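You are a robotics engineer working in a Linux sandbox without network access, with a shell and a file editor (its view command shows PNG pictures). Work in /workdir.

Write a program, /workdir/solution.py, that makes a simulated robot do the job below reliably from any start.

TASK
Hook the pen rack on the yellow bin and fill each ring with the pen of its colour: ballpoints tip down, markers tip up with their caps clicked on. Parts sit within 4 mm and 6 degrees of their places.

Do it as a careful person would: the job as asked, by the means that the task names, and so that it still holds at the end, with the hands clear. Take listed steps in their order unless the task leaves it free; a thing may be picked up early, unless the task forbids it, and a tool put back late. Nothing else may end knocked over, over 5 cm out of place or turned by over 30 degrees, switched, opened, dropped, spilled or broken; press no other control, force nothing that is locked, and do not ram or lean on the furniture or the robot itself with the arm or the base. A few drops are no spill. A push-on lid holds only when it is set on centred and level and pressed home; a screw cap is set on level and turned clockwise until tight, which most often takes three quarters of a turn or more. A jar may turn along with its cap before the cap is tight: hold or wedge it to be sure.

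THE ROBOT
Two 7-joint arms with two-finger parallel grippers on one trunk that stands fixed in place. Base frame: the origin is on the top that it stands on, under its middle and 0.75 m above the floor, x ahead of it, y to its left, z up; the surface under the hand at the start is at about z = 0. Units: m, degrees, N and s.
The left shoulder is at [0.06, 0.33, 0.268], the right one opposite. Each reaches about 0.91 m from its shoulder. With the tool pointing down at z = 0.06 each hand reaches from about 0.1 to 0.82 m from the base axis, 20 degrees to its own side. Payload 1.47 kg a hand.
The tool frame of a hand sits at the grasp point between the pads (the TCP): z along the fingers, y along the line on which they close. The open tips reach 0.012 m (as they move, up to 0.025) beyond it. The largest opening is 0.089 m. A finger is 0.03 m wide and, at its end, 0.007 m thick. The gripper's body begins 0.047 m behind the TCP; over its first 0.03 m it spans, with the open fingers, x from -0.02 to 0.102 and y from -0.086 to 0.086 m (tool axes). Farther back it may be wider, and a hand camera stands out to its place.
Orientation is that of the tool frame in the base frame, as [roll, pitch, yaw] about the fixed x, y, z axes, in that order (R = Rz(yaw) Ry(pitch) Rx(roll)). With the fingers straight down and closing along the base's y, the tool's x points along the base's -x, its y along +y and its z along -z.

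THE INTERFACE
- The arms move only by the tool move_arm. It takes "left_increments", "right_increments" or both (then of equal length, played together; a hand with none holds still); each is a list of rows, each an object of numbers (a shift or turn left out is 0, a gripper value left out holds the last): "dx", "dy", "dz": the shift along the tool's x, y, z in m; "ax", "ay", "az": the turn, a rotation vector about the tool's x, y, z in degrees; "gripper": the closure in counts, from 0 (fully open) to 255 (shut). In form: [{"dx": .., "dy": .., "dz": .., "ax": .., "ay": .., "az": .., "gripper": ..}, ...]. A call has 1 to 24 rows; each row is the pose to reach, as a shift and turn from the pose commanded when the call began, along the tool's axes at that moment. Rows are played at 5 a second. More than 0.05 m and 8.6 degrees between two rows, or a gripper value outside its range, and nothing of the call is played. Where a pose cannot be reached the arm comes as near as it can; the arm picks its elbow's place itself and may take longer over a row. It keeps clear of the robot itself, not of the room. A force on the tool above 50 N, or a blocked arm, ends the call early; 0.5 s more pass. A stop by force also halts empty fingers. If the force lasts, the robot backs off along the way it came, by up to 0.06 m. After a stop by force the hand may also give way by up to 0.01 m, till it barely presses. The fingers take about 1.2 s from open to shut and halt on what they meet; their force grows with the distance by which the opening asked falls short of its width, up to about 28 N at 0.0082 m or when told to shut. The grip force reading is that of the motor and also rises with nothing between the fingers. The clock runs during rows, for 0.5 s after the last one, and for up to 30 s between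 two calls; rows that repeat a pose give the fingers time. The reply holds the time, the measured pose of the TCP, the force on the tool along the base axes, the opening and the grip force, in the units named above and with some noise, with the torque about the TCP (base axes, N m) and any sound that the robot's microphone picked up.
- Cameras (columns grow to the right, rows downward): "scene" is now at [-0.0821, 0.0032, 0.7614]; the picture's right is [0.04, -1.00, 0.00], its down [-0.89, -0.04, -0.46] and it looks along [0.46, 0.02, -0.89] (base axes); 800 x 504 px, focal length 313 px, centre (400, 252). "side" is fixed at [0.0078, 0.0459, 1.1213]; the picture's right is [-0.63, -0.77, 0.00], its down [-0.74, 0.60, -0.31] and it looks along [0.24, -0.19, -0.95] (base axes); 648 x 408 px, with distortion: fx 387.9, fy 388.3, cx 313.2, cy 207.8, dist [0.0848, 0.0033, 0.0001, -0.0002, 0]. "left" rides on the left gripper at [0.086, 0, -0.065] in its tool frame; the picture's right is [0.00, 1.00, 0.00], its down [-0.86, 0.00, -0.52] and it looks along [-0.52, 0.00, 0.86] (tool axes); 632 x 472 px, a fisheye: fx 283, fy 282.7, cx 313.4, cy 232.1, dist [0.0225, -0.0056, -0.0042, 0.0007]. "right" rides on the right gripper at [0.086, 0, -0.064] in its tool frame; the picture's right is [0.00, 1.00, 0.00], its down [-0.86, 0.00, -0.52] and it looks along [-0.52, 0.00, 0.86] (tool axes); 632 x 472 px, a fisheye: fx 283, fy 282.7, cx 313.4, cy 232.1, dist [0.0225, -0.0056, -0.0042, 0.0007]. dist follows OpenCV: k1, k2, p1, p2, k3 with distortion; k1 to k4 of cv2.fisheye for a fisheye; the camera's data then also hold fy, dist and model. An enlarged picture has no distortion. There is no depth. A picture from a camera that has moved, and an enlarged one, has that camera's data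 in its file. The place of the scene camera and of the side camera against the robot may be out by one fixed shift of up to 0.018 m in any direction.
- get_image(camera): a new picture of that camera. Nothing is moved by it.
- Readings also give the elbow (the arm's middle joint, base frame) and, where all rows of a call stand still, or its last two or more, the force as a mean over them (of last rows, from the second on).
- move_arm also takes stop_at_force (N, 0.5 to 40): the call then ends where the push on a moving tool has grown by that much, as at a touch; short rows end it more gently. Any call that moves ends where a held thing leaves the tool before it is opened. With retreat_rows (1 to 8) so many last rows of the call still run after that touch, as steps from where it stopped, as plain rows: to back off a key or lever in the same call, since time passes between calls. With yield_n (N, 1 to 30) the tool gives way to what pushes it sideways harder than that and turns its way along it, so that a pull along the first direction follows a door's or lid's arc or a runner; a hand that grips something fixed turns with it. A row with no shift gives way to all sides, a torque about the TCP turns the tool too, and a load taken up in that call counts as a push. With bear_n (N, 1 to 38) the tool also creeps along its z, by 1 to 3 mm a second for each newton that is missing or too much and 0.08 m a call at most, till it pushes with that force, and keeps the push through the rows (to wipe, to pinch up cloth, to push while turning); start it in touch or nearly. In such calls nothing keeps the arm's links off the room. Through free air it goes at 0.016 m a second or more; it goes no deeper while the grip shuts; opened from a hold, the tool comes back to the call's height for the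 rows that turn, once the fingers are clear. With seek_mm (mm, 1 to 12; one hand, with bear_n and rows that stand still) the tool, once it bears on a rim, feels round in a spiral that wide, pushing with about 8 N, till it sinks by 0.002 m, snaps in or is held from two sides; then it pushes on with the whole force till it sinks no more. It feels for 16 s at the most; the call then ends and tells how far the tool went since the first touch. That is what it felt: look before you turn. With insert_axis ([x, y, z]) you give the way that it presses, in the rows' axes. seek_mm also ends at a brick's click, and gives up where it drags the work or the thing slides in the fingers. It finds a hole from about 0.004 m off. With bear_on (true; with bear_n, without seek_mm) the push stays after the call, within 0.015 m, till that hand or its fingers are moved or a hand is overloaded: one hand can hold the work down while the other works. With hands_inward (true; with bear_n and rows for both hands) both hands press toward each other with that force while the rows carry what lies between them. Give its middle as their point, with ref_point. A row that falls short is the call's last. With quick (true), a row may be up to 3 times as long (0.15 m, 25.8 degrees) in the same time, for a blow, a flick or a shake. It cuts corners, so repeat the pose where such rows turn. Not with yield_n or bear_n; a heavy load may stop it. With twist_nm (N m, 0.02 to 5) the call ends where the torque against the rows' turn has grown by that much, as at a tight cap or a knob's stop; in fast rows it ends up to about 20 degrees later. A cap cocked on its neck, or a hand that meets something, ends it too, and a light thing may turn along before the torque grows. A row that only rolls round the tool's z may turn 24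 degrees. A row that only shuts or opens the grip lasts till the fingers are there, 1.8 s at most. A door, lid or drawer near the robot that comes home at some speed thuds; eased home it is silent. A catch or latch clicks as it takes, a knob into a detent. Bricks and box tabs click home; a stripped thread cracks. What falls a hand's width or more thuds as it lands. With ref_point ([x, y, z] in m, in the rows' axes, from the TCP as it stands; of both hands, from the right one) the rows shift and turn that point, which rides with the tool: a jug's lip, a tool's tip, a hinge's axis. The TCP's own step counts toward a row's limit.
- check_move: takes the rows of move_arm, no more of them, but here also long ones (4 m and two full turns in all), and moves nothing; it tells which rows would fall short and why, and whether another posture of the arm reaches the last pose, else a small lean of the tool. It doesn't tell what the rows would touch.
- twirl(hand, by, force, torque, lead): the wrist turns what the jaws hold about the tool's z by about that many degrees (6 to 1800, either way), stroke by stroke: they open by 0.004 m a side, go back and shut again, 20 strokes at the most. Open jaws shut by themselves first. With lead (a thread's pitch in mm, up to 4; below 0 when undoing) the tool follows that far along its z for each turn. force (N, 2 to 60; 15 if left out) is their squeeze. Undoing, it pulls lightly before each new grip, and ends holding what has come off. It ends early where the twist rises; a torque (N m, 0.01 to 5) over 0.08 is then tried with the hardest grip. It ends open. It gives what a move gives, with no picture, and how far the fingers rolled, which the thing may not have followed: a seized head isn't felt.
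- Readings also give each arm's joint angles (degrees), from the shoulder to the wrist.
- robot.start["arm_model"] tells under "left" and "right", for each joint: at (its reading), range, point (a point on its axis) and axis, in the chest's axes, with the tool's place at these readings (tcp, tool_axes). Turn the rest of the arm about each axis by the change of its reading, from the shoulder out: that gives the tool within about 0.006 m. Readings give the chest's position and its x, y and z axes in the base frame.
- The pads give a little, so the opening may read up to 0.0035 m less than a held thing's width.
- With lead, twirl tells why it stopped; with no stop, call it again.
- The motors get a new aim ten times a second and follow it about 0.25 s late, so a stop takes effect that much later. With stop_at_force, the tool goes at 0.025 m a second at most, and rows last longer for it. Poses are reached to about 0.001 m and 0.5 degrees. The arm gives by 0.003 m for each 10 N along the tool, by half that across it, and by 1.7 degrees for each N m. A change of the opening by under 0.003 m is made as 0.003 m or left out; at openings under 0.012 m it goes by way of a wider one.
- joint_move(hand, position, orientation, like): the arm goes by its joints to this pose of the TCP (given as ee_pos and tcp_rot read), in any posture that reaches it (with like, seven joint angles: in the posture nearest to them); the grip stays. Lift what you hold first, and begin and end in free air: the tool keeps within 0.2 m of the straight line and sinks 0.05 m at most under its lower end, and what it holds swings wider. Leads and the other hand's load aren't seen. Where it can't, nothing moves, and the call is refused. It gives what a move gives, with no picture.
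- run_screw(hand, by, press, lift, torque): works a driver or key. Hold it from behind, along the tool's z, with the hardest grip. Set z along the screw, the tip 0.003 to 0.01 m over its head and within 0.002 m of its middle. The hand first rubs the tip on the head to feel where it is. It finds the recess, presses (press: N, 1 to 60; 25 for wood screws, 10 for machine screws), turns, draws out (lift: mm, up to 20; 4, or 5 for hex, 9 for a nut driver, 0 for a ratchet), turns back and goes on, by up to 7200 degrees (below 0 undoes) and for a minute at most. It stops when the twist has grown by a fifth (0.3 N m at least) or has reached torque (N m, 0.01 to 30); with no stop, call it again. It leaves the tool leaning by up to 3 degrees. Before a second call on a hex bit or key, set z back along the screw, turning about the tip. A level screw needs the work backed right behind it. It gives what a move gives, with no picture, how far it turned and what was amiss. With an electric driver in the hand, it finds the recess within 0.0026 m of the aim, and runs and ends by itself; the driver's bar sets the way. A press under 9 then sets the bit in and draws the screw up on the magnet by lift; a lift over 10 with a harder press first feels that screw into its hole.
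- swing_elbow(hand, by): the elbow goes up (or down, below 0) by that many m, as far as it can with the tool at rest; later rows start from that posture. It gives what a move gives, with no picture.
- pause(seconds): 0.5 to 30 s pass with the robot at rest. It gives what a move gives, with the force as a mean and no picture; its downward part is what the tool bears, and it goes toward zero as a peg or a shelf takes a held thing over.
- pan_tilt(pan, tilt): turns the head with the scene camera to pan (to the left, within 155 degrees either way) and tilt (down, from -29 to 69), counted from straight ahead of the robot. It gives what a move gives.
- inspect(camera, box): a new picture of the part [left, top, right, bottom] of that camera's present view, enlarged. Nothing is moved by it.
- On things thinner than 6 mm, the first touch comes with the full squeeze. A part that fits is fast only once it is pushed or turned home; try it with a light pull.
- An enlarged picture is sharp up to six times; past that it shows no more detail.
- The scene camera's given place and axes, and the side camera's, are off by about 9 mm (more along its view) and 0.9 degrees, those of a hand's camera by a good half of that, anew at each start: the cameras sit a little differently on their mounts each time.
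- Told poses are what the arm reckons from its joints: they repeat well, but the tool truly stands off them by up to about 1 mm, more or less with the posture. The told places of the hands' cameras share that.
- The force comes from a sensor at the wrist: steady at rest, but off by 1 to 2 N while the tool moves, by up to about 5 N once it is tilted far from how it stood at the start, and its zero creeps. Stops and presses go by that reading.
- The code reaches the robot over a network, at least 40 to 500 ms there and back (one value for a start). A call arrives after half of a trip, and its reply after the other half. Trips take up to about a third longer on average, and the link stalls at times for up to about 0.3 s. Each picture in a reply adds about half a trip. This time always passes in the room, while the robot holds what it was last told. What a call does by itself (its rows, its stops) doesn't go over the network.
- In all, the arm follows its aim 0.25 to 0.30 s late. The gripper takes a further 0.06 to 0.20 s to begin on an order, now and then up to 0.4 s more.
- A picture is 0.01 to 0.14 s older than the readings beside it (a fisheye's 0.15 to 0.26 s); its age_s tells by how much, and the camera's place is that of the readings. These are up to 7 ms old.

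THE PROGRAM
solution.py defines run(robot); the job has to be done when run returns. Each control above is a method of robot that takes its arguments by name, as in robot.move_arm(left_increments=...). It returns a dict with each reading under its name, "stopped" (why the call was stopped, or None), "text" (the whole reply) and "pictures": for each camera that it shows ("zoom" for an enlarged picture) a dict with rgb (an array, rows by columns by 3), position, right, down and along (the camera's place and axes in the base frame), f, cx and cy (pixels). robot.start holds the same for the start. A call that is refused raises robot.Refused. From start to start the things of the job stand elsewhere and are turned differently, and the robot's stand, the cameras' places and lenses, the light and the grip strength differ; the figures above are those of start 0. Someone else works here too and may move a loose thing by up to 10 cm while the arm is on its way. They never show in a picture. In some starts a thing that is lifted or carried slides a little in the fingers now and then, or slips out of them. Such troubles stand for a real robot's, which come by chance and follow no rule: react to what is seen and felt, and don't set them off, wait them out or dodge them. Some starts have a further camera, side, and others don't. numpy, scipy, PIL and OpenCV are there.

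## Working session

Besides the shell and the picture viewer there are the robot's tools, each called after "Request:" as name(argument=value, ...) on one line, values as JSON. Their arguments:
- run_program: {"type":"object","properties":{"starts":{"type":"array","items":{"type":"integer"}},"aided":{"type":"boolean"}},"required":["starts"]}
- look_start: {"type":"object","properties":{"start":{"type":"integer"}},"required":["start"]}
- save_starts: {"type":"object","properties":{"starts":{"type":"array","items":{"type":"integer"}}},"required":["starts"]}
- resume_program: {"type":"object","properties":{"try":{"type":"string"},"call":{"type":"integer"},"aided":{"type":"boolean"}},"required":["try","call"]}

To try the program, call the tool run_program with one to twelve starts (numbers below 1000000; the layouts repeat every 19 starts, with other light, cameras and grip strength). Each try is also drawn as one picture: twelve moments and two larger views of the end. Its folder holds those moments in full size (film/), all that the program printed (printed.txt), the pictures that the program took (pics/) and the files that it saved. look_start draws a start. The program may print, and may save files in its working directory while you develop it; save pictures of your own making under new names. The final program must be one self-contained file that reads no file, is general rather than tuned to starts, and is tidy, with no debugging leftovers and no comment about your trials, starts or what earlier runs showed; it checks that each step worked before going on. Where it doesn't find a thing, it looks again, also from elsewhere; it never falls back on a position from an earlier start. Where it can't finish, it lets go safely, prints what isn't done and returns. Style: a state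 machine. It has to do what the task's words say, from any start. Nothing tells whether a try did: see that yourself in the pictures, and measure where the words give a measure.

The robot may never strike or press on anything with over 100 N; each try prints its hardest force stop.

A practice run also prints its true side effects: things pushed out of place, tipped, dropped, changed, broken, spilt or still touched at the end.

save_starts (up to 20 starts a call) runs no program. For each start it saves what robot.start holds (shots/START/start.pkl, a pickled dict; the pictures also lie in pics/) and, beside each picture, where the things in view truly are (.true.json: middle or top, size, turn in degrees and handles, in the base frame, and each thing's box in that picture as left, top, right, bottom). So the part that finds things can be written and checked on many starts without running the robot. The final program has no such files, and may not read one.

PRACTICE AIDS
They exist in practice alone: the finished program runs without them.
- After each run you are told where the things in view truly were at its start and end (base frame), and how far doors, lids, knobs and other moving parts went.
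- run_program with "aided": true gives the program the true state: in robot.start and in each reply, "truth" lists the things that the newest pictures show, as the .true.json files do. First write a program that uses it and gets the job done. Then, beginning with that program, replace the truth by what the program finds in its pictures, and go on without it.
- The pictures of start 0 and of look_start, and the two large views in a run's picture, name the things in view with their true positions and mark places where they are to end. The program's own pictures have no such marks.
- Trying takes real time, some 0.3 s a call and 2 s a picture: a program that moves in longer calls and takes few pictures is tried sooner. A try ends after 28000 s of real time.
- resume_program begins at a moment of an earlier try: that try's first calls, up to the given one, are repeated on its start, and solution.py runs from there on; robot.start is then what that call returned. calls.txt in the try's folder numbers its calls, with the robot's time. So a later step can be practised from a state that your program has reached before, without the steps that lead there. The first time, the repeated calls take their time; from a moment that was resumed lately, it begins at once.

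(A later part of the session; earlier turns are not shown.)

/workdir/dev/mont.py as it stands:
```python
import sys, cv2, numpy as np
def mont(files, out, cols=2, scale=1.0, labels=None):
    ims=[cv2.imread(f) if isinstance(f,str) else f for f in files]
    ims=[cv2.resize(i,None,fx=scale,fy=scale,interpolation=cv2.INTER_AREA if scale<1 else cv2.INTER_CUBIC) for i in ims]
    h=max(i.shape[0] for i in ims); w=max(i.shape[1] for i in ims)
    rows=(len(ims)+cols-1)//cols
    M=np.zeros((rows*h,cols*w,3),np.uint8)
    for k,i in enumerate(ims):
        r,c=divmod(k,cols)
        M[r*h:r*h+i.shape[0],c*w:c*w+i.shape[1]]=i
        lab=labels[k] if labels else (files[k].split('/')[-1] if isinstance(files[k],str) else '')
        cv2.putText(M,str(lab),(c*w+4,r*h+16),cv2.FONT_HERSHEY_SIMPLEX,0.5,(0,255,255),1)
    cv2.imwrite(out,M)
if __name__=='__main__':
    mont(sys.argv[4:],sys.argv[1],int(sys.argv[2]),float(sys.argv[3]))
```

```bash
cd /workdir; cat src/c_body.py
```

```text
# ---------------------------------------------------------------- moving the robot

def grip_counts(opening):
    return int(round(np.clip(255 * (1 - opening / FULL_OPENING), 0, 255)))


class Body:
    """The robot's controls, and its latest readings."""

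    def __init__(self, robot):
        self.robot = robot
        self.reading = robot.start
        chest = np.array(robot.start["chest position"])
        self.chains = {hand: Chain(robot.start["arm_model"][hand], chest) for hand in HANDS}
        self.aims = {hand: self.pose(hand) for hand in HANDS}
        self.views = dict(robot.start["pictures"])

    def act(self, control, **arguments):
        try:
            reply = getattr(self.robot, control)(**arguments)
        except self.robot.Refused as refusal:
            raise Trouble(f"{control} was refused: {refusal}") from None
        if "left_ee_pos" in reply:
            self.reading = reply
        self.views.update(reply.get("pictures") or {})
        return reply

    def pose(self, hand):
        return pose(self.reading[f"{hand}_ee_pos"], turn("xyz", self.reading[f"{hand}_tcp_rot"]))

    def posture(self, hand):
        return np.radians(self.reading[f"{hand}_joint angles"])

    def opening(self, hand):
        return self.reading[f"{hand}_gripper_width"]

    def force(self, hand):
        return np.array(self.reading.get(f"{hand}_mean force", self.reading[f"{hand}_contact_force"]))

    def play(self, hand, rows, **options):
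        return self.act("move_arm", **{f"{hand}_increments": rows}, **options)

    def glide(self, hand, target, stride=0.03, opening=None, rest=0, **options):
        """Move the tool in a straight line; `rest` rows at the end let it settle."""
        change = inverse(self.aims[hand]) @ target
        shift, twist = change[:3, 3], Rotation.from_matrix(change[:3, :3]).as_rotvec(degrees=True)
        count = min(24 - rest, max(1, math.ceil(np.linalg.norm(shift) / stride), math.ceil(np.linalg.norm(twist) / 7.5)))
        grip = {} if opening is None else {"gripper": grip_counts(opening)}
        rows = [dict(zip(("dx", "dy", "dz", "ax", "ay", "az"), (np.r_[shift, twist] * min(row / count, 1)).tolist()), **grip)
                for row in range(1, count + rest + 1)]
        reply = self.play(hand, rows, **options)
        distance, angle = gap(self.pose(hand), target)
        self.aims[hand] = target
        if reply["stopped"] and count > 0:
            self.aims[hand] = shifted(target, self.pose(hand)[:3, 3] - target[:3, 3])
        if angle > 2.5 or distance > 0.004 and not reply["stopped"]:
            self.aims[hand] = self.pose(hand)
        return reply

    def go(self, hand, target, **options):
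        """A glide that has to arrive."""
        self.glide(hand, target, **options)
        distance, angle = gap(self.pose(hand), target)
        if distance > 0.004 or angle > 2.5:
            raise Trouble(f"the {hand} hand stopped {distance * 1000:.0f} mm and {angle:.0f} degrees short")

    def rise(self, hand, height, **options):
        self.glide(hand, shifted(self.aims[hand], UP * height), **options)

    def set_opening(self, hand, opening):
        self.play(hand, [{"gripper": grip_counts(opening)}] * 2)
        return self.opening(hand)

    def swing(self, hand, posture):
        """Go by the joints to a nearby posture."""
        target = self.chains[hand].tool(posture[None])[0]
        self.act("joint_move", hand=hand, position=target[:3, 3].tolist(), like=np.degrees(posture).tolist(),
                 orientation=Rotation.from_matrix(target[:3, :3]).as_euler("xyz", degrees=True).tolist())
        self.aims[hand] = target
        if gap(self.pose(hand), target)[0] > 0.02:
            self.aims[hand] = self.pose(hand)
            raise Trouble(f"the {hand} arm was stopped on its way")


# ---------------------------------------------------------------- planning round the things in the room

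Box = namedtuple("Box", "frame half")
Plan = namedtuple("Plan", "cost hand choice posture")
NO_BALLS = np.zeros((0, 4))
CLUTTER_HEIGHT = 0.06
UNSEEN_HEIGHT = 0.27
TRAVEL_MARGIN = 0.012


def box(frame, low, high):
    return Box(frame @ pose(np.add(low, high) / 2), np.subtract(high, low) / 2)


def distance_to_box(points, solid):
    beyond = np.abs((points - solid.frame[:3, 3]) @ solid.frame[:3, :3]) - solid.half
    return np.linalg.norm(np.maximum(beyond, 0), axis=-1) + np.minimum(beyond.max(axis=-1), 0)


def least_gap(middles, radii, others, other_radii):
    squares = (middles ** 2).sum(-1)[..., :, None] + (others ** 2).sum(-1)[..., None, :] - 2 * middles @ np.swapaxes(others, -1, -2)
    return (np.sqrt(np.maximum(squares, 0)) - radii[:, None] - other_radii).min(axis=(-1, -2))


class Planner:
    """Finds postures and paths that keep clear of the table, the known things and the robot itself."""

    def __init__(self, body):
        self.body = body
        self.solids = {}
        self.seen_around = None
        self.loads = {hand: NO_BALLS for hand in HANDS}
        self.parked = {}
        self.random = np.random.default_rng(0)

    def carried(self, hand):
        return np.vstack([gripper_balls(self.body.opening(hand)), self.loads[hand]])

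    def room_clearance(self, middles, radii, ignore):
        clear = middles[..., 2] - radii
        for name, solids in self.solids.items():
            if name not in ignore:
                for solid in solids:
                    clear = np.minimum(clear, distance_to_box(middles, solid) - radii)
        return clear

    def clutter_height(self, middles):
        """How high unlisted things may reach: low where the table has been looked over, high elsewhere."""
        if self.seen_around is None:
            return UNSEEN_HEIGHT - TRAVEL_MARGIN - 0.02
        distance = np.linalg.norm(middles[..., :2] - self.seen_around[:2], axis=-1)
        return np.interp(distance, (0.5, 0.65), (CLUTTER_HEIGHT, UNSEEN_HEIGHT))

    def clearance(self, hand, postures, tool_balls, ignore=(), other_posture=None, travelling=False):
        """The least room left to the tool by the things, to the arm by the things, and to both by the robot."""
        chain, other = self.body.chains[hand], HANDS[hand == "left"]
        middles, radii = chain.balls(postures, tool_balls)
        link = np.r_[chain.ball_link, np.full(len(tool_balls), 7)]
        room = self.room_clearance(middles, radii, ignore)
        over_clutter = np.minimum(room, middles[..., 2] - radii - self.clutter_height(middles))
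        tool = (over_clutter if travelling else room)[:, link == 7].min(axis=1)
        arm = over_clutter[:, (link >= 3) & (link < 7)].min(axis=1)
        other_posture = self.body.posture(other) if other_posture is None else other_posture
        others, other_radii = self.body.chains[other].balls(other_posture[None], np.array(PALM_BALLS + [(0, 0, -0.01, 0.06)]))
        fixed = np.vstack([np.c_[others[0], other_radii], MAST_BALLS])
        own = least_gap(middles[:, link > 1], radii[link > 1], fixed[:, :3], fixed[:, 3])
        for inner, outer in ((link <= 1, link >= 4), (link == 2, link >= 5), (link == 3, link >= 6), (link == 4, link == 7)):
            own = np.minimum(own, least_gap(middles[:, inner], radii[inner], middles[:, outer], radii[outer]))
        return tool, arm, own

    def seeds(self, hand, count):
        chain = self.body.chains[hand]
        seeds = self.random.uniform(chain.low, chain.high, (count, 7))
        seeds[:, 1], seeds[:, 3] = self.random.uniform(-0.7, 1.2, count), self.random.uniform(1.0, 2.8, count)
        seeds[:, [0, 2, 4]] *= 0.7
        return seeds

    def plans(self, hand, choices, tool_balls, ignore=(), tries=24):
        """The best posture to begin each choice in. A choice is a list of poses that the tool glides through;
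        the first is in free air. Choices that can't be done are left out."""
        chain, now = self.body.chains[hand], self.body.posture(hand)
        choices = np.asarray(choices)
        middles = np.einsum("kmab,sb->kmsa", choices[..., :3, :3], tool_balls[:, :3]) + choices[:, :, None, :3, 3]
        room = self.room_clearance(middles, tool_balls[:, 3], ignore).min(axis=(1, 2))
        which = np.repeat(np.flatnonzero(room > 0), tries)
        postures = self.seeds(hand, len(which))
        postures[::tries] = now
        first, cost = None, np.zeros(len(which))
        for step in range(choices.shape[1]):
            if not len(which):
                return []
            before = postures
            postures, good = chain.solve(choices[which, step], before)
            first = postures if step == 0 else first
            good &= (step == 0) | (np.abs(postures - before).max(axis=1) < 0.9)
            which, postures, first, cost = which[good], postures[good], first[good], cost[good]
            tool, arm, own = self.clearance(hand, postures, tool_balls, ignore, self.parked.get(HANDS[hand == "left"]))
            cost = cost + (chain.awkwardness(postures) + 2 * np.maximum(0, 1 - own / 0.05) ** 2 + np.maximum(0, 1 - arm / 0.08) ** 2
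                           + np.maximum(0, 1 - tool / 0.02) ** 2 * 0.3) * 3 / choices.shape[1]
            good = (arm > 0.015) & (own > 0.008)
            which, postures, first, cost = which[good], postures[good], first[good], cost[good]
        elbows = np.einsum("nab,b->na", chain.links(first)[:, 3], np.r_[chain.points[3], 1])
        cost = cost + 0.03 * np.abs(first - now).sum(axis=1) + 2 * (0.57 - elbows[:, 2])
        best = {}
        for index in np.argsort(cost):
            best.setdefault(which[index], Plan(cost[index], hand, int(which[index]), first[index]))
        return list(best.values())

    def is_clear(self, hand, start, end):
        """Whether the straight way between two postures is free. Where an end is tight, the way may be as tight near it."""
        share = np.linspace(0, 1, max(4, int(np.abs(end - start).max() / 0.04)))
        tool, arm, own = self.clearance(hand, start + share[:, None] * (end - start), self.carried(hand), travelling=True)
        for room, wanted in ((tool, TRAVEL_MARGIN), (arm, 0.025), (own, 0.015)):
            allowed = np.minimum(wanted, np.minimum(room[0] + 0.15 * share, room[-1] + 0.15 * (1 - share)) - 0.003)
            if (room < allowed).any():
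                return False
        return True

    def way(self, hand, goal):
        """Postures that lead to the goal, by way of up to two high ones."""
        chain, start = self.body.chains[hand], self.body.posture(hand)
        if self.is_clear(hand, start, goal):
            return [goal]
        vias = start + self.random.uniform(-0.1, 1.1, (900, 1)) * (goal - start) + self.random.normal(0, 1, (900, 7)) * self.random.uniform(0.1, 0.8, (900, 1))
        vias = np.clip(vias, chain.low, chain.high)
        tool, arm, own = self.clearance(hand, vias, self.carried(hand), travelling=True)
        vias = vias[(tool > 0.03) & (arm > 0.04) & (own > 0.025) & (chain.tool(vias)[:, 2, 3] < 0.6) & (chain.awkwardness(vias) < 1.5)]
        vias = vias[np.argsort(np.linalg.norm(vias - start, axis=1) + np.linalg.norm(vias - goal, axis=1))][:120]
        from_start, to_goal = [], []
        for via in vias:
            near, far = self.is_clear(hand, start, via), self.is_clear(hand, via, goal)
            if near and far:
                return [via, goal]
            from_start += [via] * near
            to_goal += [via] * far
        for one, other in itertools.product(from_start[:10], to_goal[:10]):
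            if self.is_clear(hand, one, other):
                return [one, other, goal]
        raise Trouble(f"no free way for the {hand} arm")

    def travel(self, hand, goal):
        """Swing to the goal in stretches short enough for the arm to keep to the planned way."""
        for _ in range(4):
            for end in self.way(hand, goal):
                start = self.body.posture(hand)
                for posture in np.linspace(start, end, 1 + math.ceil(np.abs(end - start)[:6].max() / 1.3 + 1e-6))[1:]:
                    self.body.swing(hand, posture)
                    trace("swing", hand, np.round(np.degrees(self.body.posture(hand) - posture)), self.body.reading["time"])
                if np.abs(self.body.posture(hand) - end).max() > 0.35:
                    break
            if np.all(np.less(gap(self.body.pose(hand), self.body.chains[hand].tool(goal[None])[0]), (0.01, 3))):
                return
        raise Trouble(f"the {hand} arm did not take the planned posture")
```

```bash
cd /workdir; cat src/d_fit.py src/e_eyes.py
```

```text
# ---------------------------------------------------------------- pictures, and fitting outlines to them

class Picture:
    """A picture with its camera's pose (axes right, down, along) and the balls that may hide things in it."""

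    def __init__(self, data, frame=None, blinds=NO_BALLS):
        self.data = data
        axes = Rotation.from_matrix(np.column_stack([data["right"], data["down"], data["along"]])).as_matrix()
        self.frame = pose(data["position"], axes) if frame is None else frame
        self.eye = self.frame[:3, 3]
        self.blinds = blinds[np.linalg.norm(blinds[:, :3] - self.eye, axis=1) > blinds[:, 3] + 0.02]
        self.colours = np.log(cv2.GaussianBlur(data["rgb"].astype(np.float32), (0, 0), 0.6) + 15)
        self.focal, self.centre = np.array([data["f"], data.get("fy", data["f"])]), np.array([data["cx"], data["cy"]])
        if data.get("model") == "fisheye":
            self.angles = np.linspace(0, 1.08, 600)
            self.radii = self.angles * np.polyval([*data["dist"][::-1], 1], self.angles ** 2)
        else:
            self.angles = np.linspace(0, 1.2, 1200)
            self.radii = np.tan(self.angles)

    def project(self, points):
        local = (points - self.eye) @ self.frame[:3, :3]
        off_axis = np.hypot(local[..., 0], local[..., 1]) + 1e-9
        radii = np.interp(np.arctan2(off_axis, local[..., 2]), self.angles, self.radii, right=9.0)
        return self.centre + self.focal * local[..., :2] * (radii / off_axis)[..., None]

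    def rays(self, pixels):
        flat = (pixels - self.centre) / self.focal
        radii = np.linalg.norm(flat, axis=-1, keepdims=True) + 1e-9
        angles = np.interp(radii, self.radii, self.angles)
        return np.concatenate([flat / radii * np.sin(angles), np.cos(angles)], axis=-1) @ self.frame[:3, :3].T

    def shows(self, points):
        pixels = self.project(points)
        inside = ((pixels > 2) & (pixels < np.array(self.colours.shape[1::-1]) - 3)).all(axis=-1)
        distances = np.linalg.norm(points - self.eye, axis=-1, keepdims=True)
        toward = self.blinds[:, :3] - self.eye
        along = (points - self.eye) @ toward.T / distances
        hidden = (along > 0) & (along < distances) & ((toward ** 2).sum(axis=1) - along ** 2 < self.blinds[:, 3] ** 2)
        return inside & ~hidden.any(axis=-1)

    def sample(self, points):
        """Logarithmic colours at a two-dimensional array of points."""
        return cv2.remap(self.colours, self.project(points).astype(np.float32), None, cv2.INTER_LINEAR, borderMode=cv2.BORDER_REPLICATE)


def units(vectors):
    return vectors / (np.linalg.norm(vectors, axis=-1, keepdims=True) + 1e-12)


def strokes(segments, spacing):
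    """Points along straight segments, each followed by the segment's direction."""
    rows = []
    for start, end in np.asarray(segments, float):
        count = max(2, round(np.linalg.norm(end - start) / spacing))
        rows += [np.r_[start + (end - start) * (step + 0.5) / count, unit(end - start)] for step in range(count)]
    return np.array(rows)


def best_step(strength, slopes, middle, spread, random):
    """The step that puts most outline points on strong edges, by a narrowing random search."""
    mean, rows = np.zeros(len(spread)), np.arange(len(strength))
    for _ in range(12):
        steps = random.multivariate_normal(mean, spread, 500)
        columns = np.clip(np.rint(steps @ slopes.T).astype(int) + strength.shape[1] // 2, 0, strength.shape[1] - 1)
        scores = strength[rows, columns].mean(axis=1) - 0.002 * ((steps + middle) ** 2).sum(axis=1)
        elite = steps[np.argsort(-scores)[:40]]
        mean, spread = elite.mean(axis=0), 0.75 * np.atleast_2d(np.cov(elite.T)) + 0.25 * spread
    return mean


def fit(pictures, outline, frame, doubts, reach, sharpness=0.0003):
    """Move `frame` so that the thing's outline lies on the pictures' edges.

    `outline(eye)` gives points and their directions along the edges, in the thing's frame. `doubts` tells how far
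    off its three shifts and three turns (degrees) may be. Gives the pose and the share of the outline that was found."""
    scale = np.r_[doubts[:3], np.radians(doubts[3:])]
    free, random = np.flatnonzero(scale), np.random.default_rng(0)
    moved, found = np.zeros(len(free)), 0.0
    for blur in np.geomspace(max(reach / 8, sharpness), sharpness, 5):
        offsets = np.arange(-60, 61) * blur / 5
        strength, slopes = [], []
        for picture in pictures:
            eye = carry(inverse(frame), picture.eye)
            points, along = np.hsplit(outline(eye), 2)
            seen = picture.shows(carry(frame, points))
            points, across = points[seen], units(np.cross(along, points - eye))[seen]
            if len(points):
                colours = picture.sample(carry(frame, points[:, None] + offsets[:, None] * across[:, None]))
                change = np.linalg.norm(gaussian_filter1d(colours, 3, axis=1, order=1), axis=2) * 7.5
                strength.append(gaussian_filter1d(change / (change + 0.3), 3, axis=1))
                slopes.append((np.c_[across, np.cross(points, across)] * scale)[:, free] * 5 / blur)
        if sum(map(len, strength)) < 12:
            return frame, 0.0
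        strength, slopes = np.vstack(strength), np.vstack(slopes)
        strength -= np.median(strength, axis=1, keepdims=True)
        spread = np.linalg.inv(np.eye(len(free)) + slopes.T @ slopes / len(slopes) / 25 ** 2)
        step = best_step(strength, slopes, moved, spread, random)
        moved += step
        change = np.zeros(6)
        change[free] = step * scale[free]
        frame = frame @ pose(change[:3], Rotation.from_rotvec(change[3:]).as_matrix())
        columns = np.clip(np.rint(slopes @ step).astype(int) + 60, 0, 120)
        found = np.mean(strength[np.arange(len(columns)), columns] > 0.1)
    return frame, found


# ---------------------------------------------------------------- the cameras

# Outline of an open finger as its hand's camera sees it, in tool axes (mm).
FINGER_EDGES = np.array([[(15.5, 46.9, 10.5), (15.7, 50.4, 10.4)], [(16.2, 50.9, 9.0), (16.6, 50.7, -3.0)],
                         [(8.9, 57.4, -13.3), (9.0, 57.3, -24.3)], [(10.0, 44.4, 10.9), (-10.0, 44.4, 10.9)],
                         [(-13.6, 44.4, 8.0), (-13.8, 44.4, -20.0)], [(13.3, 60.4, -35.7), (9.5, 64.1, -35.5)]]) / 1000


class Eyes:
    """Takes pictures, and knows where the hands' cameras really sit."""

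    def __init__(self, body):
        self.body = body
        self.mounts = {hand: CAMERA_MOUNT for hand in HANDS}

    def calibrate(self, hand, data):
        """Find the camera's place on the hand from where it sees the open fingers."""
        fingers = strokes(np.vstack([FINGER_EDGES, FINGER_EDGES * [1, -1, 1]]), 0.001)
        tool, found = fit([Picture(data, CAMERA_MOUNT)], lambda eye: fingers, np.eye(4), (0.004, 0.004, 0.007, 0.35, 0.35, 0.35), 0.015)
        if found > 0.75:
            self.mounts[hand] = inverse(tool) @ CAMERA_MOUNT
        return found > 0.75

    def blinds(self):
        balls = [MAST_BALLS]
        for hand, chain in self.body.chains.items():
            middles, radii = chain.balls(self.body.posture(hand)[None], np.zeros((0, 4)))
            on_tool = gripper_balls(self.body.opening(hand))
            balls += [np.c_[middles[0], radii], np.c_[carry(self.body.pose(hand), on_tool[:, :3]), on_tool[:, 3]]]
        return np.vstack(balls)

    def look(self, camera, around=None):
        """A new picture; with `around`, enlarged to the part that shows these points."""
        frame = None
        if camera in HANDS:
            self.body.act("pause", seconds=0.5)
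            frame = self.body.pose(camera) @ self.mounts[camera]
        if around is None:
            return Picture(self.body.act("get_image", camera=camera)["pictures"][camera], frame, self.blinds())
        whole = Picture(self.body.views[camera], frame)
        pixels, size = whole.project(around), np.array(whole.colours.shape[1::-1])
        low = np.clip(pixels.min(axis=0) - 12, 0, size - 60)
        high = np.clip(pixels.max(axis=0) + 12, low + 60, size)
        return Picture(self.body.act("inspect", camera=camera, box=[int(edge) for edge in (*low, *high)])["pictures"]["zoom"], frame, self.blinds())
```

```bash
cd /workdir; cat src/f_things.py; cat dev/lib.py; cat exp/harness.py; cat exp/common.py
```

```text
# ---------------------------------------------------------------- the things of the job

# Each paint's hue, and the saturations from which it begins to count and counts in full.
HUES = {"red": (2, 0.35, 0.7), "orange": (33, 0.3, 0.6), "yellow": (55, 0.6, 1.0), "green": (112, 0.15, 0.3),
        "teal": (180, 0.42, 0.65), "blue": (-140, 0.25, 0.5), "purple": (-89, 0.15, 0.35)}
PAINTS = [*HUES, "white", "black"]

# How a thing looks when it rests on the table. `rest` is its pose in a level frame on the table. The `spots` in that
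# frame show their `paints` if their `weights` are above zero, else they must not; the first spot is searched for.
Pattern = namedtuple("Pattern", "rest spots paints weights")


def pattern(rest, groups, against):
    """Each group of (point, paint) pairs counts alike; the pairs `against` take off twice their mean."""
    pairs = [pair for group in groups for pair in group] + against
    weights = [1 / len(group) / len(groups) for group in groups for _ in group] + [-2 / len(against)] * len(against)
    return Pattern(rest, np.array([point for point, _ in pairs], float), np.array([PAINTS.index(paint) for _, paint in pairs]), np.array(weights))


def circle(middle, radius, count):
    return np.array([np.r_[middle + radius * heading(angle), heading(angle + 90)] for angle in np.arange(count) * 360 / count])


class Bin:
    """Origin on the table under its middle, x toward its low front."""
    name = "bin"
    corners = np.array([(0.119, 0.081, 0.055), (0.083, 0.081, 0.11), (-0.119, 0.081, 0.11), (-0.119, -0.081, 0.11),
                        (0.083, -0.081, 0.11), (0.119, -0.081, 0.055), (0.119, 0.081, 0.055)])
    edges = strokes(list(zip(corners, corners[1:])), 0.003)
    boxes = [((-0.119, -0.081, 0), (-0.098, 0.081, 0.11)), ((-0.119, -0.081, 0), (0.119, 0.081, 0.056)),
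             ((-0.119, -0.081, 0), (0.1, -0.07, 0.11)), ((-0.119, 0.07, 0), (0.1, 0.081, 0.11))]

    def __init__(self):
        rim = self.edges[::8, :3]
        inside = [((-0.09, 0, 0.1), "yellow")] + [(point * [0.92, 0.88, 1], "yellow") for point in rim]
        self.patterns = [pattern(np.eye(4), [inside], [(point * [1.12, 1.18, 1], "yellow") for point in rim])]
        self.patterns[0].weights[len(inside):] /= 3

    def outline(self, eye):
        return self.edges


class Rack:
    """Origin on its plate under the middle of its tab, x toward the ballpoints' row."""
    name = "rack"
    width = 0.0075
    height = 0.046
    seat = pose([-0.0555, 0, 0.114])
    holes = {colour: np.array([row, (place - 1.5) * 0.035, 0.0]) for row, colours in
             ((-0.0303, "black orange purple teal"), (0.0303, "red white blue clear")) for place, colour in enumerate(colours.split())}
    boxes = [((-0.068, -0.083, -0.046), (0.049, 0.083, 0.0)), ((-0.004, -0.023, 0), (0.004, 0.023, 0.03))]
    balls = np.array([(x, y, -0.022, 0.026) for x in (-0.048, -0.01, 0.028) for y in (-0.062, -0.021, 0.021, 0.062)])

    def __init__(self):
        radii = {colour: (0.0091, 0.0158) if hole[0] < 0 else (0.006, 0.0128) for colour, hole in self.holes.items()}
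        self.edges = np.vstack([circle(self.holes[colour], radius, 24) for colour in radii for radius in radii[colour]])
        top = UP * self.height
        colours = ("teal", "purple", "orange", "black", "red", "white", "blue")
        rings = [[(point, colour) for point in circle(self.holes[colour] + top, np.mean(radii[colour]), 6)[:, :3]] for colour in colours]
        self.patterns = [pattern(pose(top), rings, [(self.holes[colour] * [0, 1, 0] + top, colour) for colour in colours])]

    def outline(self, eye):
        return self.edges


class Round:
    """A pen or a cap. Origin at the end that goes down, x along it.

    `profile` lists (place, radius) along it and `stripes` (end, paint), in mm."""

    def __init__(self, name, profile, stripes, clip=None):
        self.name, self.profile = name, np.array(profile) / 1000
        self.length, self.radius = self.profile[-1, 0], self.profile[:, 1].max()
        self.width = 2 * self.radius_at(self.length / 2)
        self.marks = np.array([0] + [end for end, _ in stripes]) / 1000
        self.paints = [paint for _, paint in stripes]
        self.boxes = [((0, -self.radius, -self.radius), (self.length, self.radius, self.radius))]
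        places = np.linspace(self.radius, self.length - self.radius, math.ceil(self.length / self.radius / 1.3))
        self.balls = np.array([(place, 0, 0, self.radius) for place in places])
        lines = [[(*one, 0), (*other, 0)] for one, other in zip(self.profile, self.profile[1:]) if other[0] - one[0] > 0.003]
        self.sides = strokes(lines + ([] if clip is None else [np.array(clip) / 1000]), 0.002)
        self.patterns = [self.resting(pose(UP * self.radius), (0, 1, 0))]

    def radius_at(self, place):
        return np.interp(place, *self.profile.T)

    def stripes(self):
        """Points on its axis with their paints, stripe by stripe."""
        return [[((place, 0, 0), paint) for place in np.linspace(start + 0.004, end - 0.004, max(2, round((end - start) / 0.01)))]
                for start, end, paint in zip(self.marks, self.marks[1:], self.paints) if paint]

    def resting(self, rest, sideways, beyond=(0.007, 0, 0)):
        groups = [[(carry(rest, point), paint) for point, paint in stripe] for stripe in self.stripes()]
        flank = np.multiply(sideways, self.radius + 0.007)
        against = [(point + side * flank, paint) for group in groups for point, paint in group for side in (-1, 1)]
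        for steps in (1, 1.5, 2):
            against += [(rest[:3, 3] - steps * np.array(beyond), groups[0][0][1]),
                        (carry(rest, (self.length, 0, 0)) + steps * np.array(beyond), self.paints[-1])]
        groups.sort(key=lambda group: (group[0][1] == "white" and self.name != "white", -len(group)))
        return pattern(rest, groups, against)

    def outline(self, eye):
        distance = np.linalg.norm(eye[1:])
        toward = np.r_[0, eye[1:]] / distance
        aside = np.cross([1, 0, 0], toward)
        edges = []
        for side in (-aside, aside):
            radii = self.sides[:, 1:2]
            points = self.sides[:, :1] * [1, 0, 0] + radii * side / np.sqrt(np.maximum(0.1, 1 - (radii / distance) ** 2))
            edges.append(np.c_[points, self.sides[:, 3:4] * [1, 0, 0] + self.sides[:, 4:5] * side])
        for mark in self.marks:
            end_on = (mark == 0 and eye[0] < 0) or (mark == self.marks[-1] and eye[0] > self.length)
            facing, angles = -toward if end_on else toward, np.linspace(-0.9, 0.9, 9)[:, None]
            points = [mark, 0, 0] + self.radius_at(mark) * (np.cos(angles) * facing + np.sin(angles) * aside)
            edges.append(np.c_[points, np.cos(angles) * aside - np.sin(angles) * facing])
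        return np.vstack(edges)


def make_things():
    barrel = [(0, 7.0), (2, 7.5), (18, 7.5), (18.1, 8.5), (102, 8.5)]
    capped = barrel + [(102.1, 8.75), (136, 8.75), (144, 7.5)]
    bare = barrel + [(102.1, 6.5), (118, 6.5), (128, 3.5), (128.1, 2.4), (136, 1.2)]
    slim = [(0, 1.3), (16, 4.5), (16.1, 5.2), (50, 5.2), (50.1, 4.75), (130, 4.75), (130.1, 2.75), (139, 2.75)]
    clip = [(88, 8, 0), (124, 8, 0)]
    things = [Rack(),
              Round("black", capped, [(19, "black"), (62, "white"), (144, "black")]),
              Round("teal", capped, [(82, "teal"), (102, "white"), (144, "teal")]),
              *[Round(colour, bare, [(82, colour), (128, "white")]) for colour in ("orange", "purple")],
              *[Round(f"{colour} cap", [(0, 8.75), (34, 8.75), (42, 7.5)], [(42, colour)]) for colour in ("orange", "purple")],
              Round("red", slim, [(66, "red"), (88, "white"), (139, "red")], clip),
              Round("white", slim, [(130, "white"), (139, "green")], clip),
              Round("blue", slim, [(66, "blue"), (88, "white"), (139, "blue")], clip),
              Round("clear", slim, [(16, None), (50, "black"), (139, "white")], clip)]
    for cap in things[5:7]:
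        cap.patterns.insert(0, cap.resting(pose([0, 0, 0], turn("y", -90)), (0, 1, 0), (0.014, 0, 0)))
    return {thing.name: thing for thing in [Bin(), *things]}


# ---------------------------------------------------------------- finding things by their paint

CELL = 0.002
MAP_CORNER = np.array([-0.4, -1.0, 0.006])
MAP_SIZE = (700, 1000)
Sighting = namedtuple("Sighting", "worth match pose")


def ramp(values, low, high):
    return np.clip((values - low) / (high - low), 0, 1)


def paints_in(colours, lighter):
    """How much of each paint there is in logarithmic colours that are so much lighter than what lies around them."""
    red, green, blue = np.moveaxis(colours, -1, 0)
    warm, leafy = red - (green + blue) / 2, (green - blue) * 0.866
    hues, saturation = np.degrees(np.arctan2(leafy, warm)), np.hypot(warm, leafy)
    shares = [ramp(saturation, weak, strong) * ramp(np.abs(wrap(hues - hue)), 17, 11) for hue, weak, strong in HUES.values()]
    return np.array(shares + [ramp(lighter, 0.03, 0.25) * ramp(saturation, 0.5, 0.3), ramp(lighter, -0.2, -0.5) * ramp(saturation, 0.5, 0.3)])


def paint_maps(picture):
    """The paints that a picture shows, laid out on the table."""
    points = MAP_CORNER + CELL * np.moveaxis(np.mgrid[:MAP_SIZE[0], :MAP_SIZE[1], :1][..., 0], 0, -1)
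    colours = picture.sample(points)
    light = colours.mean(axis=2)
    around = cv2.medianBlur(((light - 2.5) * 80).clip(0, 255).astype(np.uint8), 31) / np.float32(80) + 2.5
    shown = np.kron(picture.shows(points[2::5, 2::5]), np.ones((5, 5), bool))
    return np.pad((paints_in(colours, light - around) * shown)[:, 1:-1, 1:-1], ((0, 0), (1, 1), (1, 1)))


def search(picture, maps, thing):
    """Where the thing may rest: the best few matches of its patterns, each worth less if seen from afar."""
    below = (picture.eye - MAP_CORNER)[:2] / CELL
    sightings = []
    for rest, spots, paints, weights in thing.patterns:
        cells = np.argwhere(maps[paints[0]] > 0.5)
        cells = cells[np.random.default_rng(0).permutation(len(cells))[:6000]]
        stretch = ((picture.eye[2] - MAP_CORNER[2]) / np.maximum(0.01, picture.eye[2] - spots[:, 2]))[:, None]
        firsts = (cells - below) / stretch[0]
        yaws, matches = np.arange(0, 360, 4), []
        for yaw in yaws:
            offsets = (spots - spots[0]) @ turn("z", yaw).T[:, :2] / CELL
            seen_at = np.rint(below + stretch * (firsts[:, None] + offsets)).astype(int).clip(0, np.subtract(MAP_SIZE, 1))
            matches.append(maps[paints, seen_at[..., 0], seen_at[..., 1]] @ weights)
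        matches = np.array(matches)
        for _ in range(3):
            if not matches.size or matches.max() < 0.3:
                break
            turned, cell = np.unravel_index(matches.argmax(), matches.shape)
            first = np.r_[picture.eye[:2] + firsts[cell] * CELL, spots[0, 2]]
            place = pose(first, turn("z", yaws[turned])) @ pose(-spots[0]) @ rest
            grain = np.linalg.norm(first - picture.eye) ** 2 / picture.eye[2] / picture.focal[0]
            sightings.append(Sighting(matches.max() * (1.2 - min(1.0, 100 * grain)), matches.max(), place))
            matches[:, np.linalg.norm(firsts - firsts[cell], axis=1) * CELL < 0.03] = 0
    return sorted(sightings, key=lambda sighting: -sighting.worth)
import sys,pickle,os; sys.path.insert(0,'dev')
exec(''.join(open(f).read() for f in sorted(__import__('glob').glob('src/*.py'))))
from cam import bright
from mont import mont
from logs import load
def trace(*a): pass
TRUTH=pickle.load(open('dev/truth.pkl','rb'))
class Fake:
    def __init__(s,start): s.start=start
def start_pictures(k,cams=('scene','left','right')):
    s=pickle.load(open(f'shots/{k}/start.pkl','rb')); b=Body(Fake(s)); E=Eyes(b); out=[]
    for c in cams:
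        if c in HANDS: E.calibrate(c,s['pictures'][c])
        out.append(Picture(s['pictures'][c],b.pose(c)@E.mounts[c] if c in HANDS else None,E.blinds())); out[-1].cam=c; out[-1].k=k
    return out
def run_pictures(run):
    L=load(run); b=Body(Fake(L[0][2])); E=Eyes(b); out=[]
    for h in HANDS: E.calibrate(h,L[0][2]['pictures'][h])
    for i,(n,a,r) in enumerate(L):
        if 'left_ee_pos' in r: b.reading=r
        if n in('get_image','inspect'):
            c=a['camera']; p=Picture(list(r['pictures'].values())[0],b.pose(c)@E.mounts[c] if c in HANDS else None,E.blinds())
            p.cam=c; p.k=int(run.split('start')[-1]); p.call=i; p.truth=r.get('truth'); p.reading=b.reading; p.tool=b.pose(c) if c in HANDS else None; out.append(p)
    return out
def crop(p,F,xr,yr,res=0.0007,gain=1.3):
    x=np.arange(*xr,res); y=np.arange(*yr,res)[::-1]; X=np.stack(np.broadcast_arrays(x[None],y[:,None],0.),-1)
    return bright(np.exp(p.sample(carry(F,X)))-15,gain,0.8)


# ================================================================ development harness
import pickle


def trace(*a):
    print(*a)


class Logged:
    def __init__(self, robot):
        self._r = robot
        self.Refused = robot.Refused
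        self.start = robot.start
        self.file = open("log.pkl", "wb")
        self.n = 0
        self.dump("start", {}, robot.start)

    def dump(self, name, args, reply):
        r = dict(reply)
        r["pictures"] = {k: dict(p, rgb=cv2.imencode(".jpg", p["rgb"], [cv2.IMWRITE_JPEG_QUALITY, 98, cv2.IMWRITE_JPEG_SAMPLING_FACTOR, cv2.IMWRITE_JPEG_SAMPLING_FACTOR_444])[1]) for k, p in reply.get("pictures", {}).items()}
        pickle.dump((name, args, r), self.file)
        self.file.flush()

    def __getattr__(self, name):
        def call(**args):
            try:
                reply = getattr(self._r, name)(**args)
            except self.Refused as e:
                self.dump(name, args, {"refused": str(e)})
                raise
            self.n += 1
            self.dump(name, args, reply)
            return reply
        return call


import pickle
def trace(*a): print(*a)
RING_Z=0.113
def bin_solids(F):
    return [box(F,(-0.119,-0.081,0),(-0.098,0.081,0.11)),box(F,(-0.119,-0.081,0),(0.1,-0.068,0.11)),box(F,(-0.119,0.068,0),(0.1,0.081,0.11)),box(F,(0.08,-0.081,0),(0.12,0.081,0.075))]
def rack_solids(F):
    return [box(F,(-0.068,-0.083,-0.05),(0.049,0.083,0.001)),box(F,(-0.004,-0.023,0),(0.004,0.023,0.026))]
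def truth(reply,name): return [t for t in reply['truth'] if t['name']==name]
LOG=[]
def snap(b,cam,tag,box=None):
    r=b.act('inspect',camera=cam,box=list(box)) if box else b.act('get_image',camera=cam)
    LOG.append(dict(tag=tag,cam=cam,pic=list(r['pictures'].values())[0],truth=r.get('truth'),read={k:v for k,v in b.reading.items() if k not in('pictures','truth','arm_model')}))
    pickle.dump(LOG,open('log.pkl','wb'))
    return r
def short(b,hand,tag):
    r=b.reading; extra=[l for l in r['text'].split('\n') if not any(l.startswith(k) for k in('time','left_','right_','chest','head pan','left joints','right joints'))]
    print(tag,r['time'],r[hand+'_ee_pos'],r[hand+'_tcp_rot'],'F',r[hand+'_contact_force'],r.get(hand+'_mean force'),'w',r[hand+'_gripper_width'],r['stopped'],extra)
def best(P,hand,choices,balls,ignore=()):
    t=time.time(); pl=P.plans(hand,choices,balls,ignore); 
    print('plans',len(pl),[(round(p.cost,2),p.choice) for p in pl[:4]],np.round(np.degrees(pl[0].posture)) if pl else None,round(time.time()-t,2))
    return pl[0]
def err(b,h):
    T=b.pose(h); A=b.aims[h]
    return np.round((T[:3,3]-A[:3,3])*1000,1), np.round(Rotation.from_matrix(T[:3,:3]@A[:3,:3].T).as_rotvec(degrees=True),2)
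def pen_grip(radius,at,lean,dia,gapz=0.001,roll=0,wide=0.03):
    "tool pose in the pen frame (origin lower end, x along the pen, z up when lying)"
    R=turn("x",roll)@fingers_down(0,lean); tip=fingertip_reach(dia); a=math.radians(lean)
    low=(0.011*abs(math.sin(a))+0.004-0.004*math.cos(a))+(wide/2+0.007)*abs(math.sin(math.radians(roll)))
    depth=(radius-gapz-low)/abs(R[2,2])
    return pose(np.array([at,0,0])+R[:,2]*(depth-tip),R)
def standing(hole,az):
    "pen frame standing in a hole; the pen frame's z (toward the wrist) points to az"
    z=heading(az); return pose(hole,np.column_stack([UP,np.cross(z,UP),z]))
def pen_balls(G,r,L): return np.c_[carry(inverse(G),[(x,0,0) for x in np.linspace(r,L-r,10)]),np.full(10,r)]
def getmodel(robot):
    if 'arm_model' not in robot.start: robot.start['arm_model']=MODEL
MODEL={'left': {'at': [49.95, -18.21, -12.6, 121.01, -4.0, 76.73, -140.94], 'range': [[-175.0, 175.0], [-116.0, 118.0], [-175.0, 175.0], [-3.0, 181.0], [-175.0, 175.0], [-95.0, 178.0], [-175.0, 175.0]], 'point': [[0.06, 0.33, 0.0], [0.06, 0.33, 0.0], [0.0011, 0.4001, 0.2784], [0.0412, 0.3702, 0.2944], [0.3179, 0.154, 0.2915], [0.3179, 0.154, 0.2915], [0.3772, 0.1062, 0.1947]], 'axis': [[0.0, 0.0, -1.0], [0.7655, 0.6435, 0.0], [0.2011, -0.2392, -0.9499], [0.6137, 0.7866, -0.0682], [-0.7579, 0.6112, 0.228], [0.6277, 0.7785, -0.0002], [-0.0011, 0.0012, 1.0]], 'slides': [False, False, False, False, False, False, False], 'tcp': [0.3773, 0.106, 0.0449], 'tool_axes': [[-1.0, -0.0031, -0.0011], [-0.0031, 1.0, -0.0012], [0.0011, -0.0012, -1.0]]}, 'right': {'at': [62.46, -37.87, -25.4, 127.42, -15.28, 87.72, -137.47], 'range': [[-175.0, 175.0], [-116.0, 118.0], [-175.0, 175.0], [-3.0, 181.0], [-175.0, 175.0], [-95.0, 178.0], [-175.0, 175.0]], 'point': [[0.06, -0.33, 0.0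], [0.06, -0.33, 0.0], [-0.0232, -0.4895, 0.2313], [0.0141, -0.4667, 0.2604], [0.2823, -0.2484, 0.3217], [0.2823, -0.2484, 0.3217], [0.3384, -0.1971, 0.2247]], 'axis': [[0.0, 0.0, 1.0], [-0.8867, 0.4624, 0.0], [-0.2838, -0.5443, 0.7894], [-0.6444, 0.718, 0.2633], [0.7364, 0.6754, -0.0393], [-0.6759, 0.737, -0.0001], [0.0003, 0.0002, -1.0]], 'slides': [False, False, False, False, False, False, False], 'tcp': [0.3384, -0.197, 0.0749], 'tool_axes': [[-1.0, 0.0002, -0.0003], [0.0002, 1.0, 0.0002], [0.0003, 0.0002, -1.0]]}}
```

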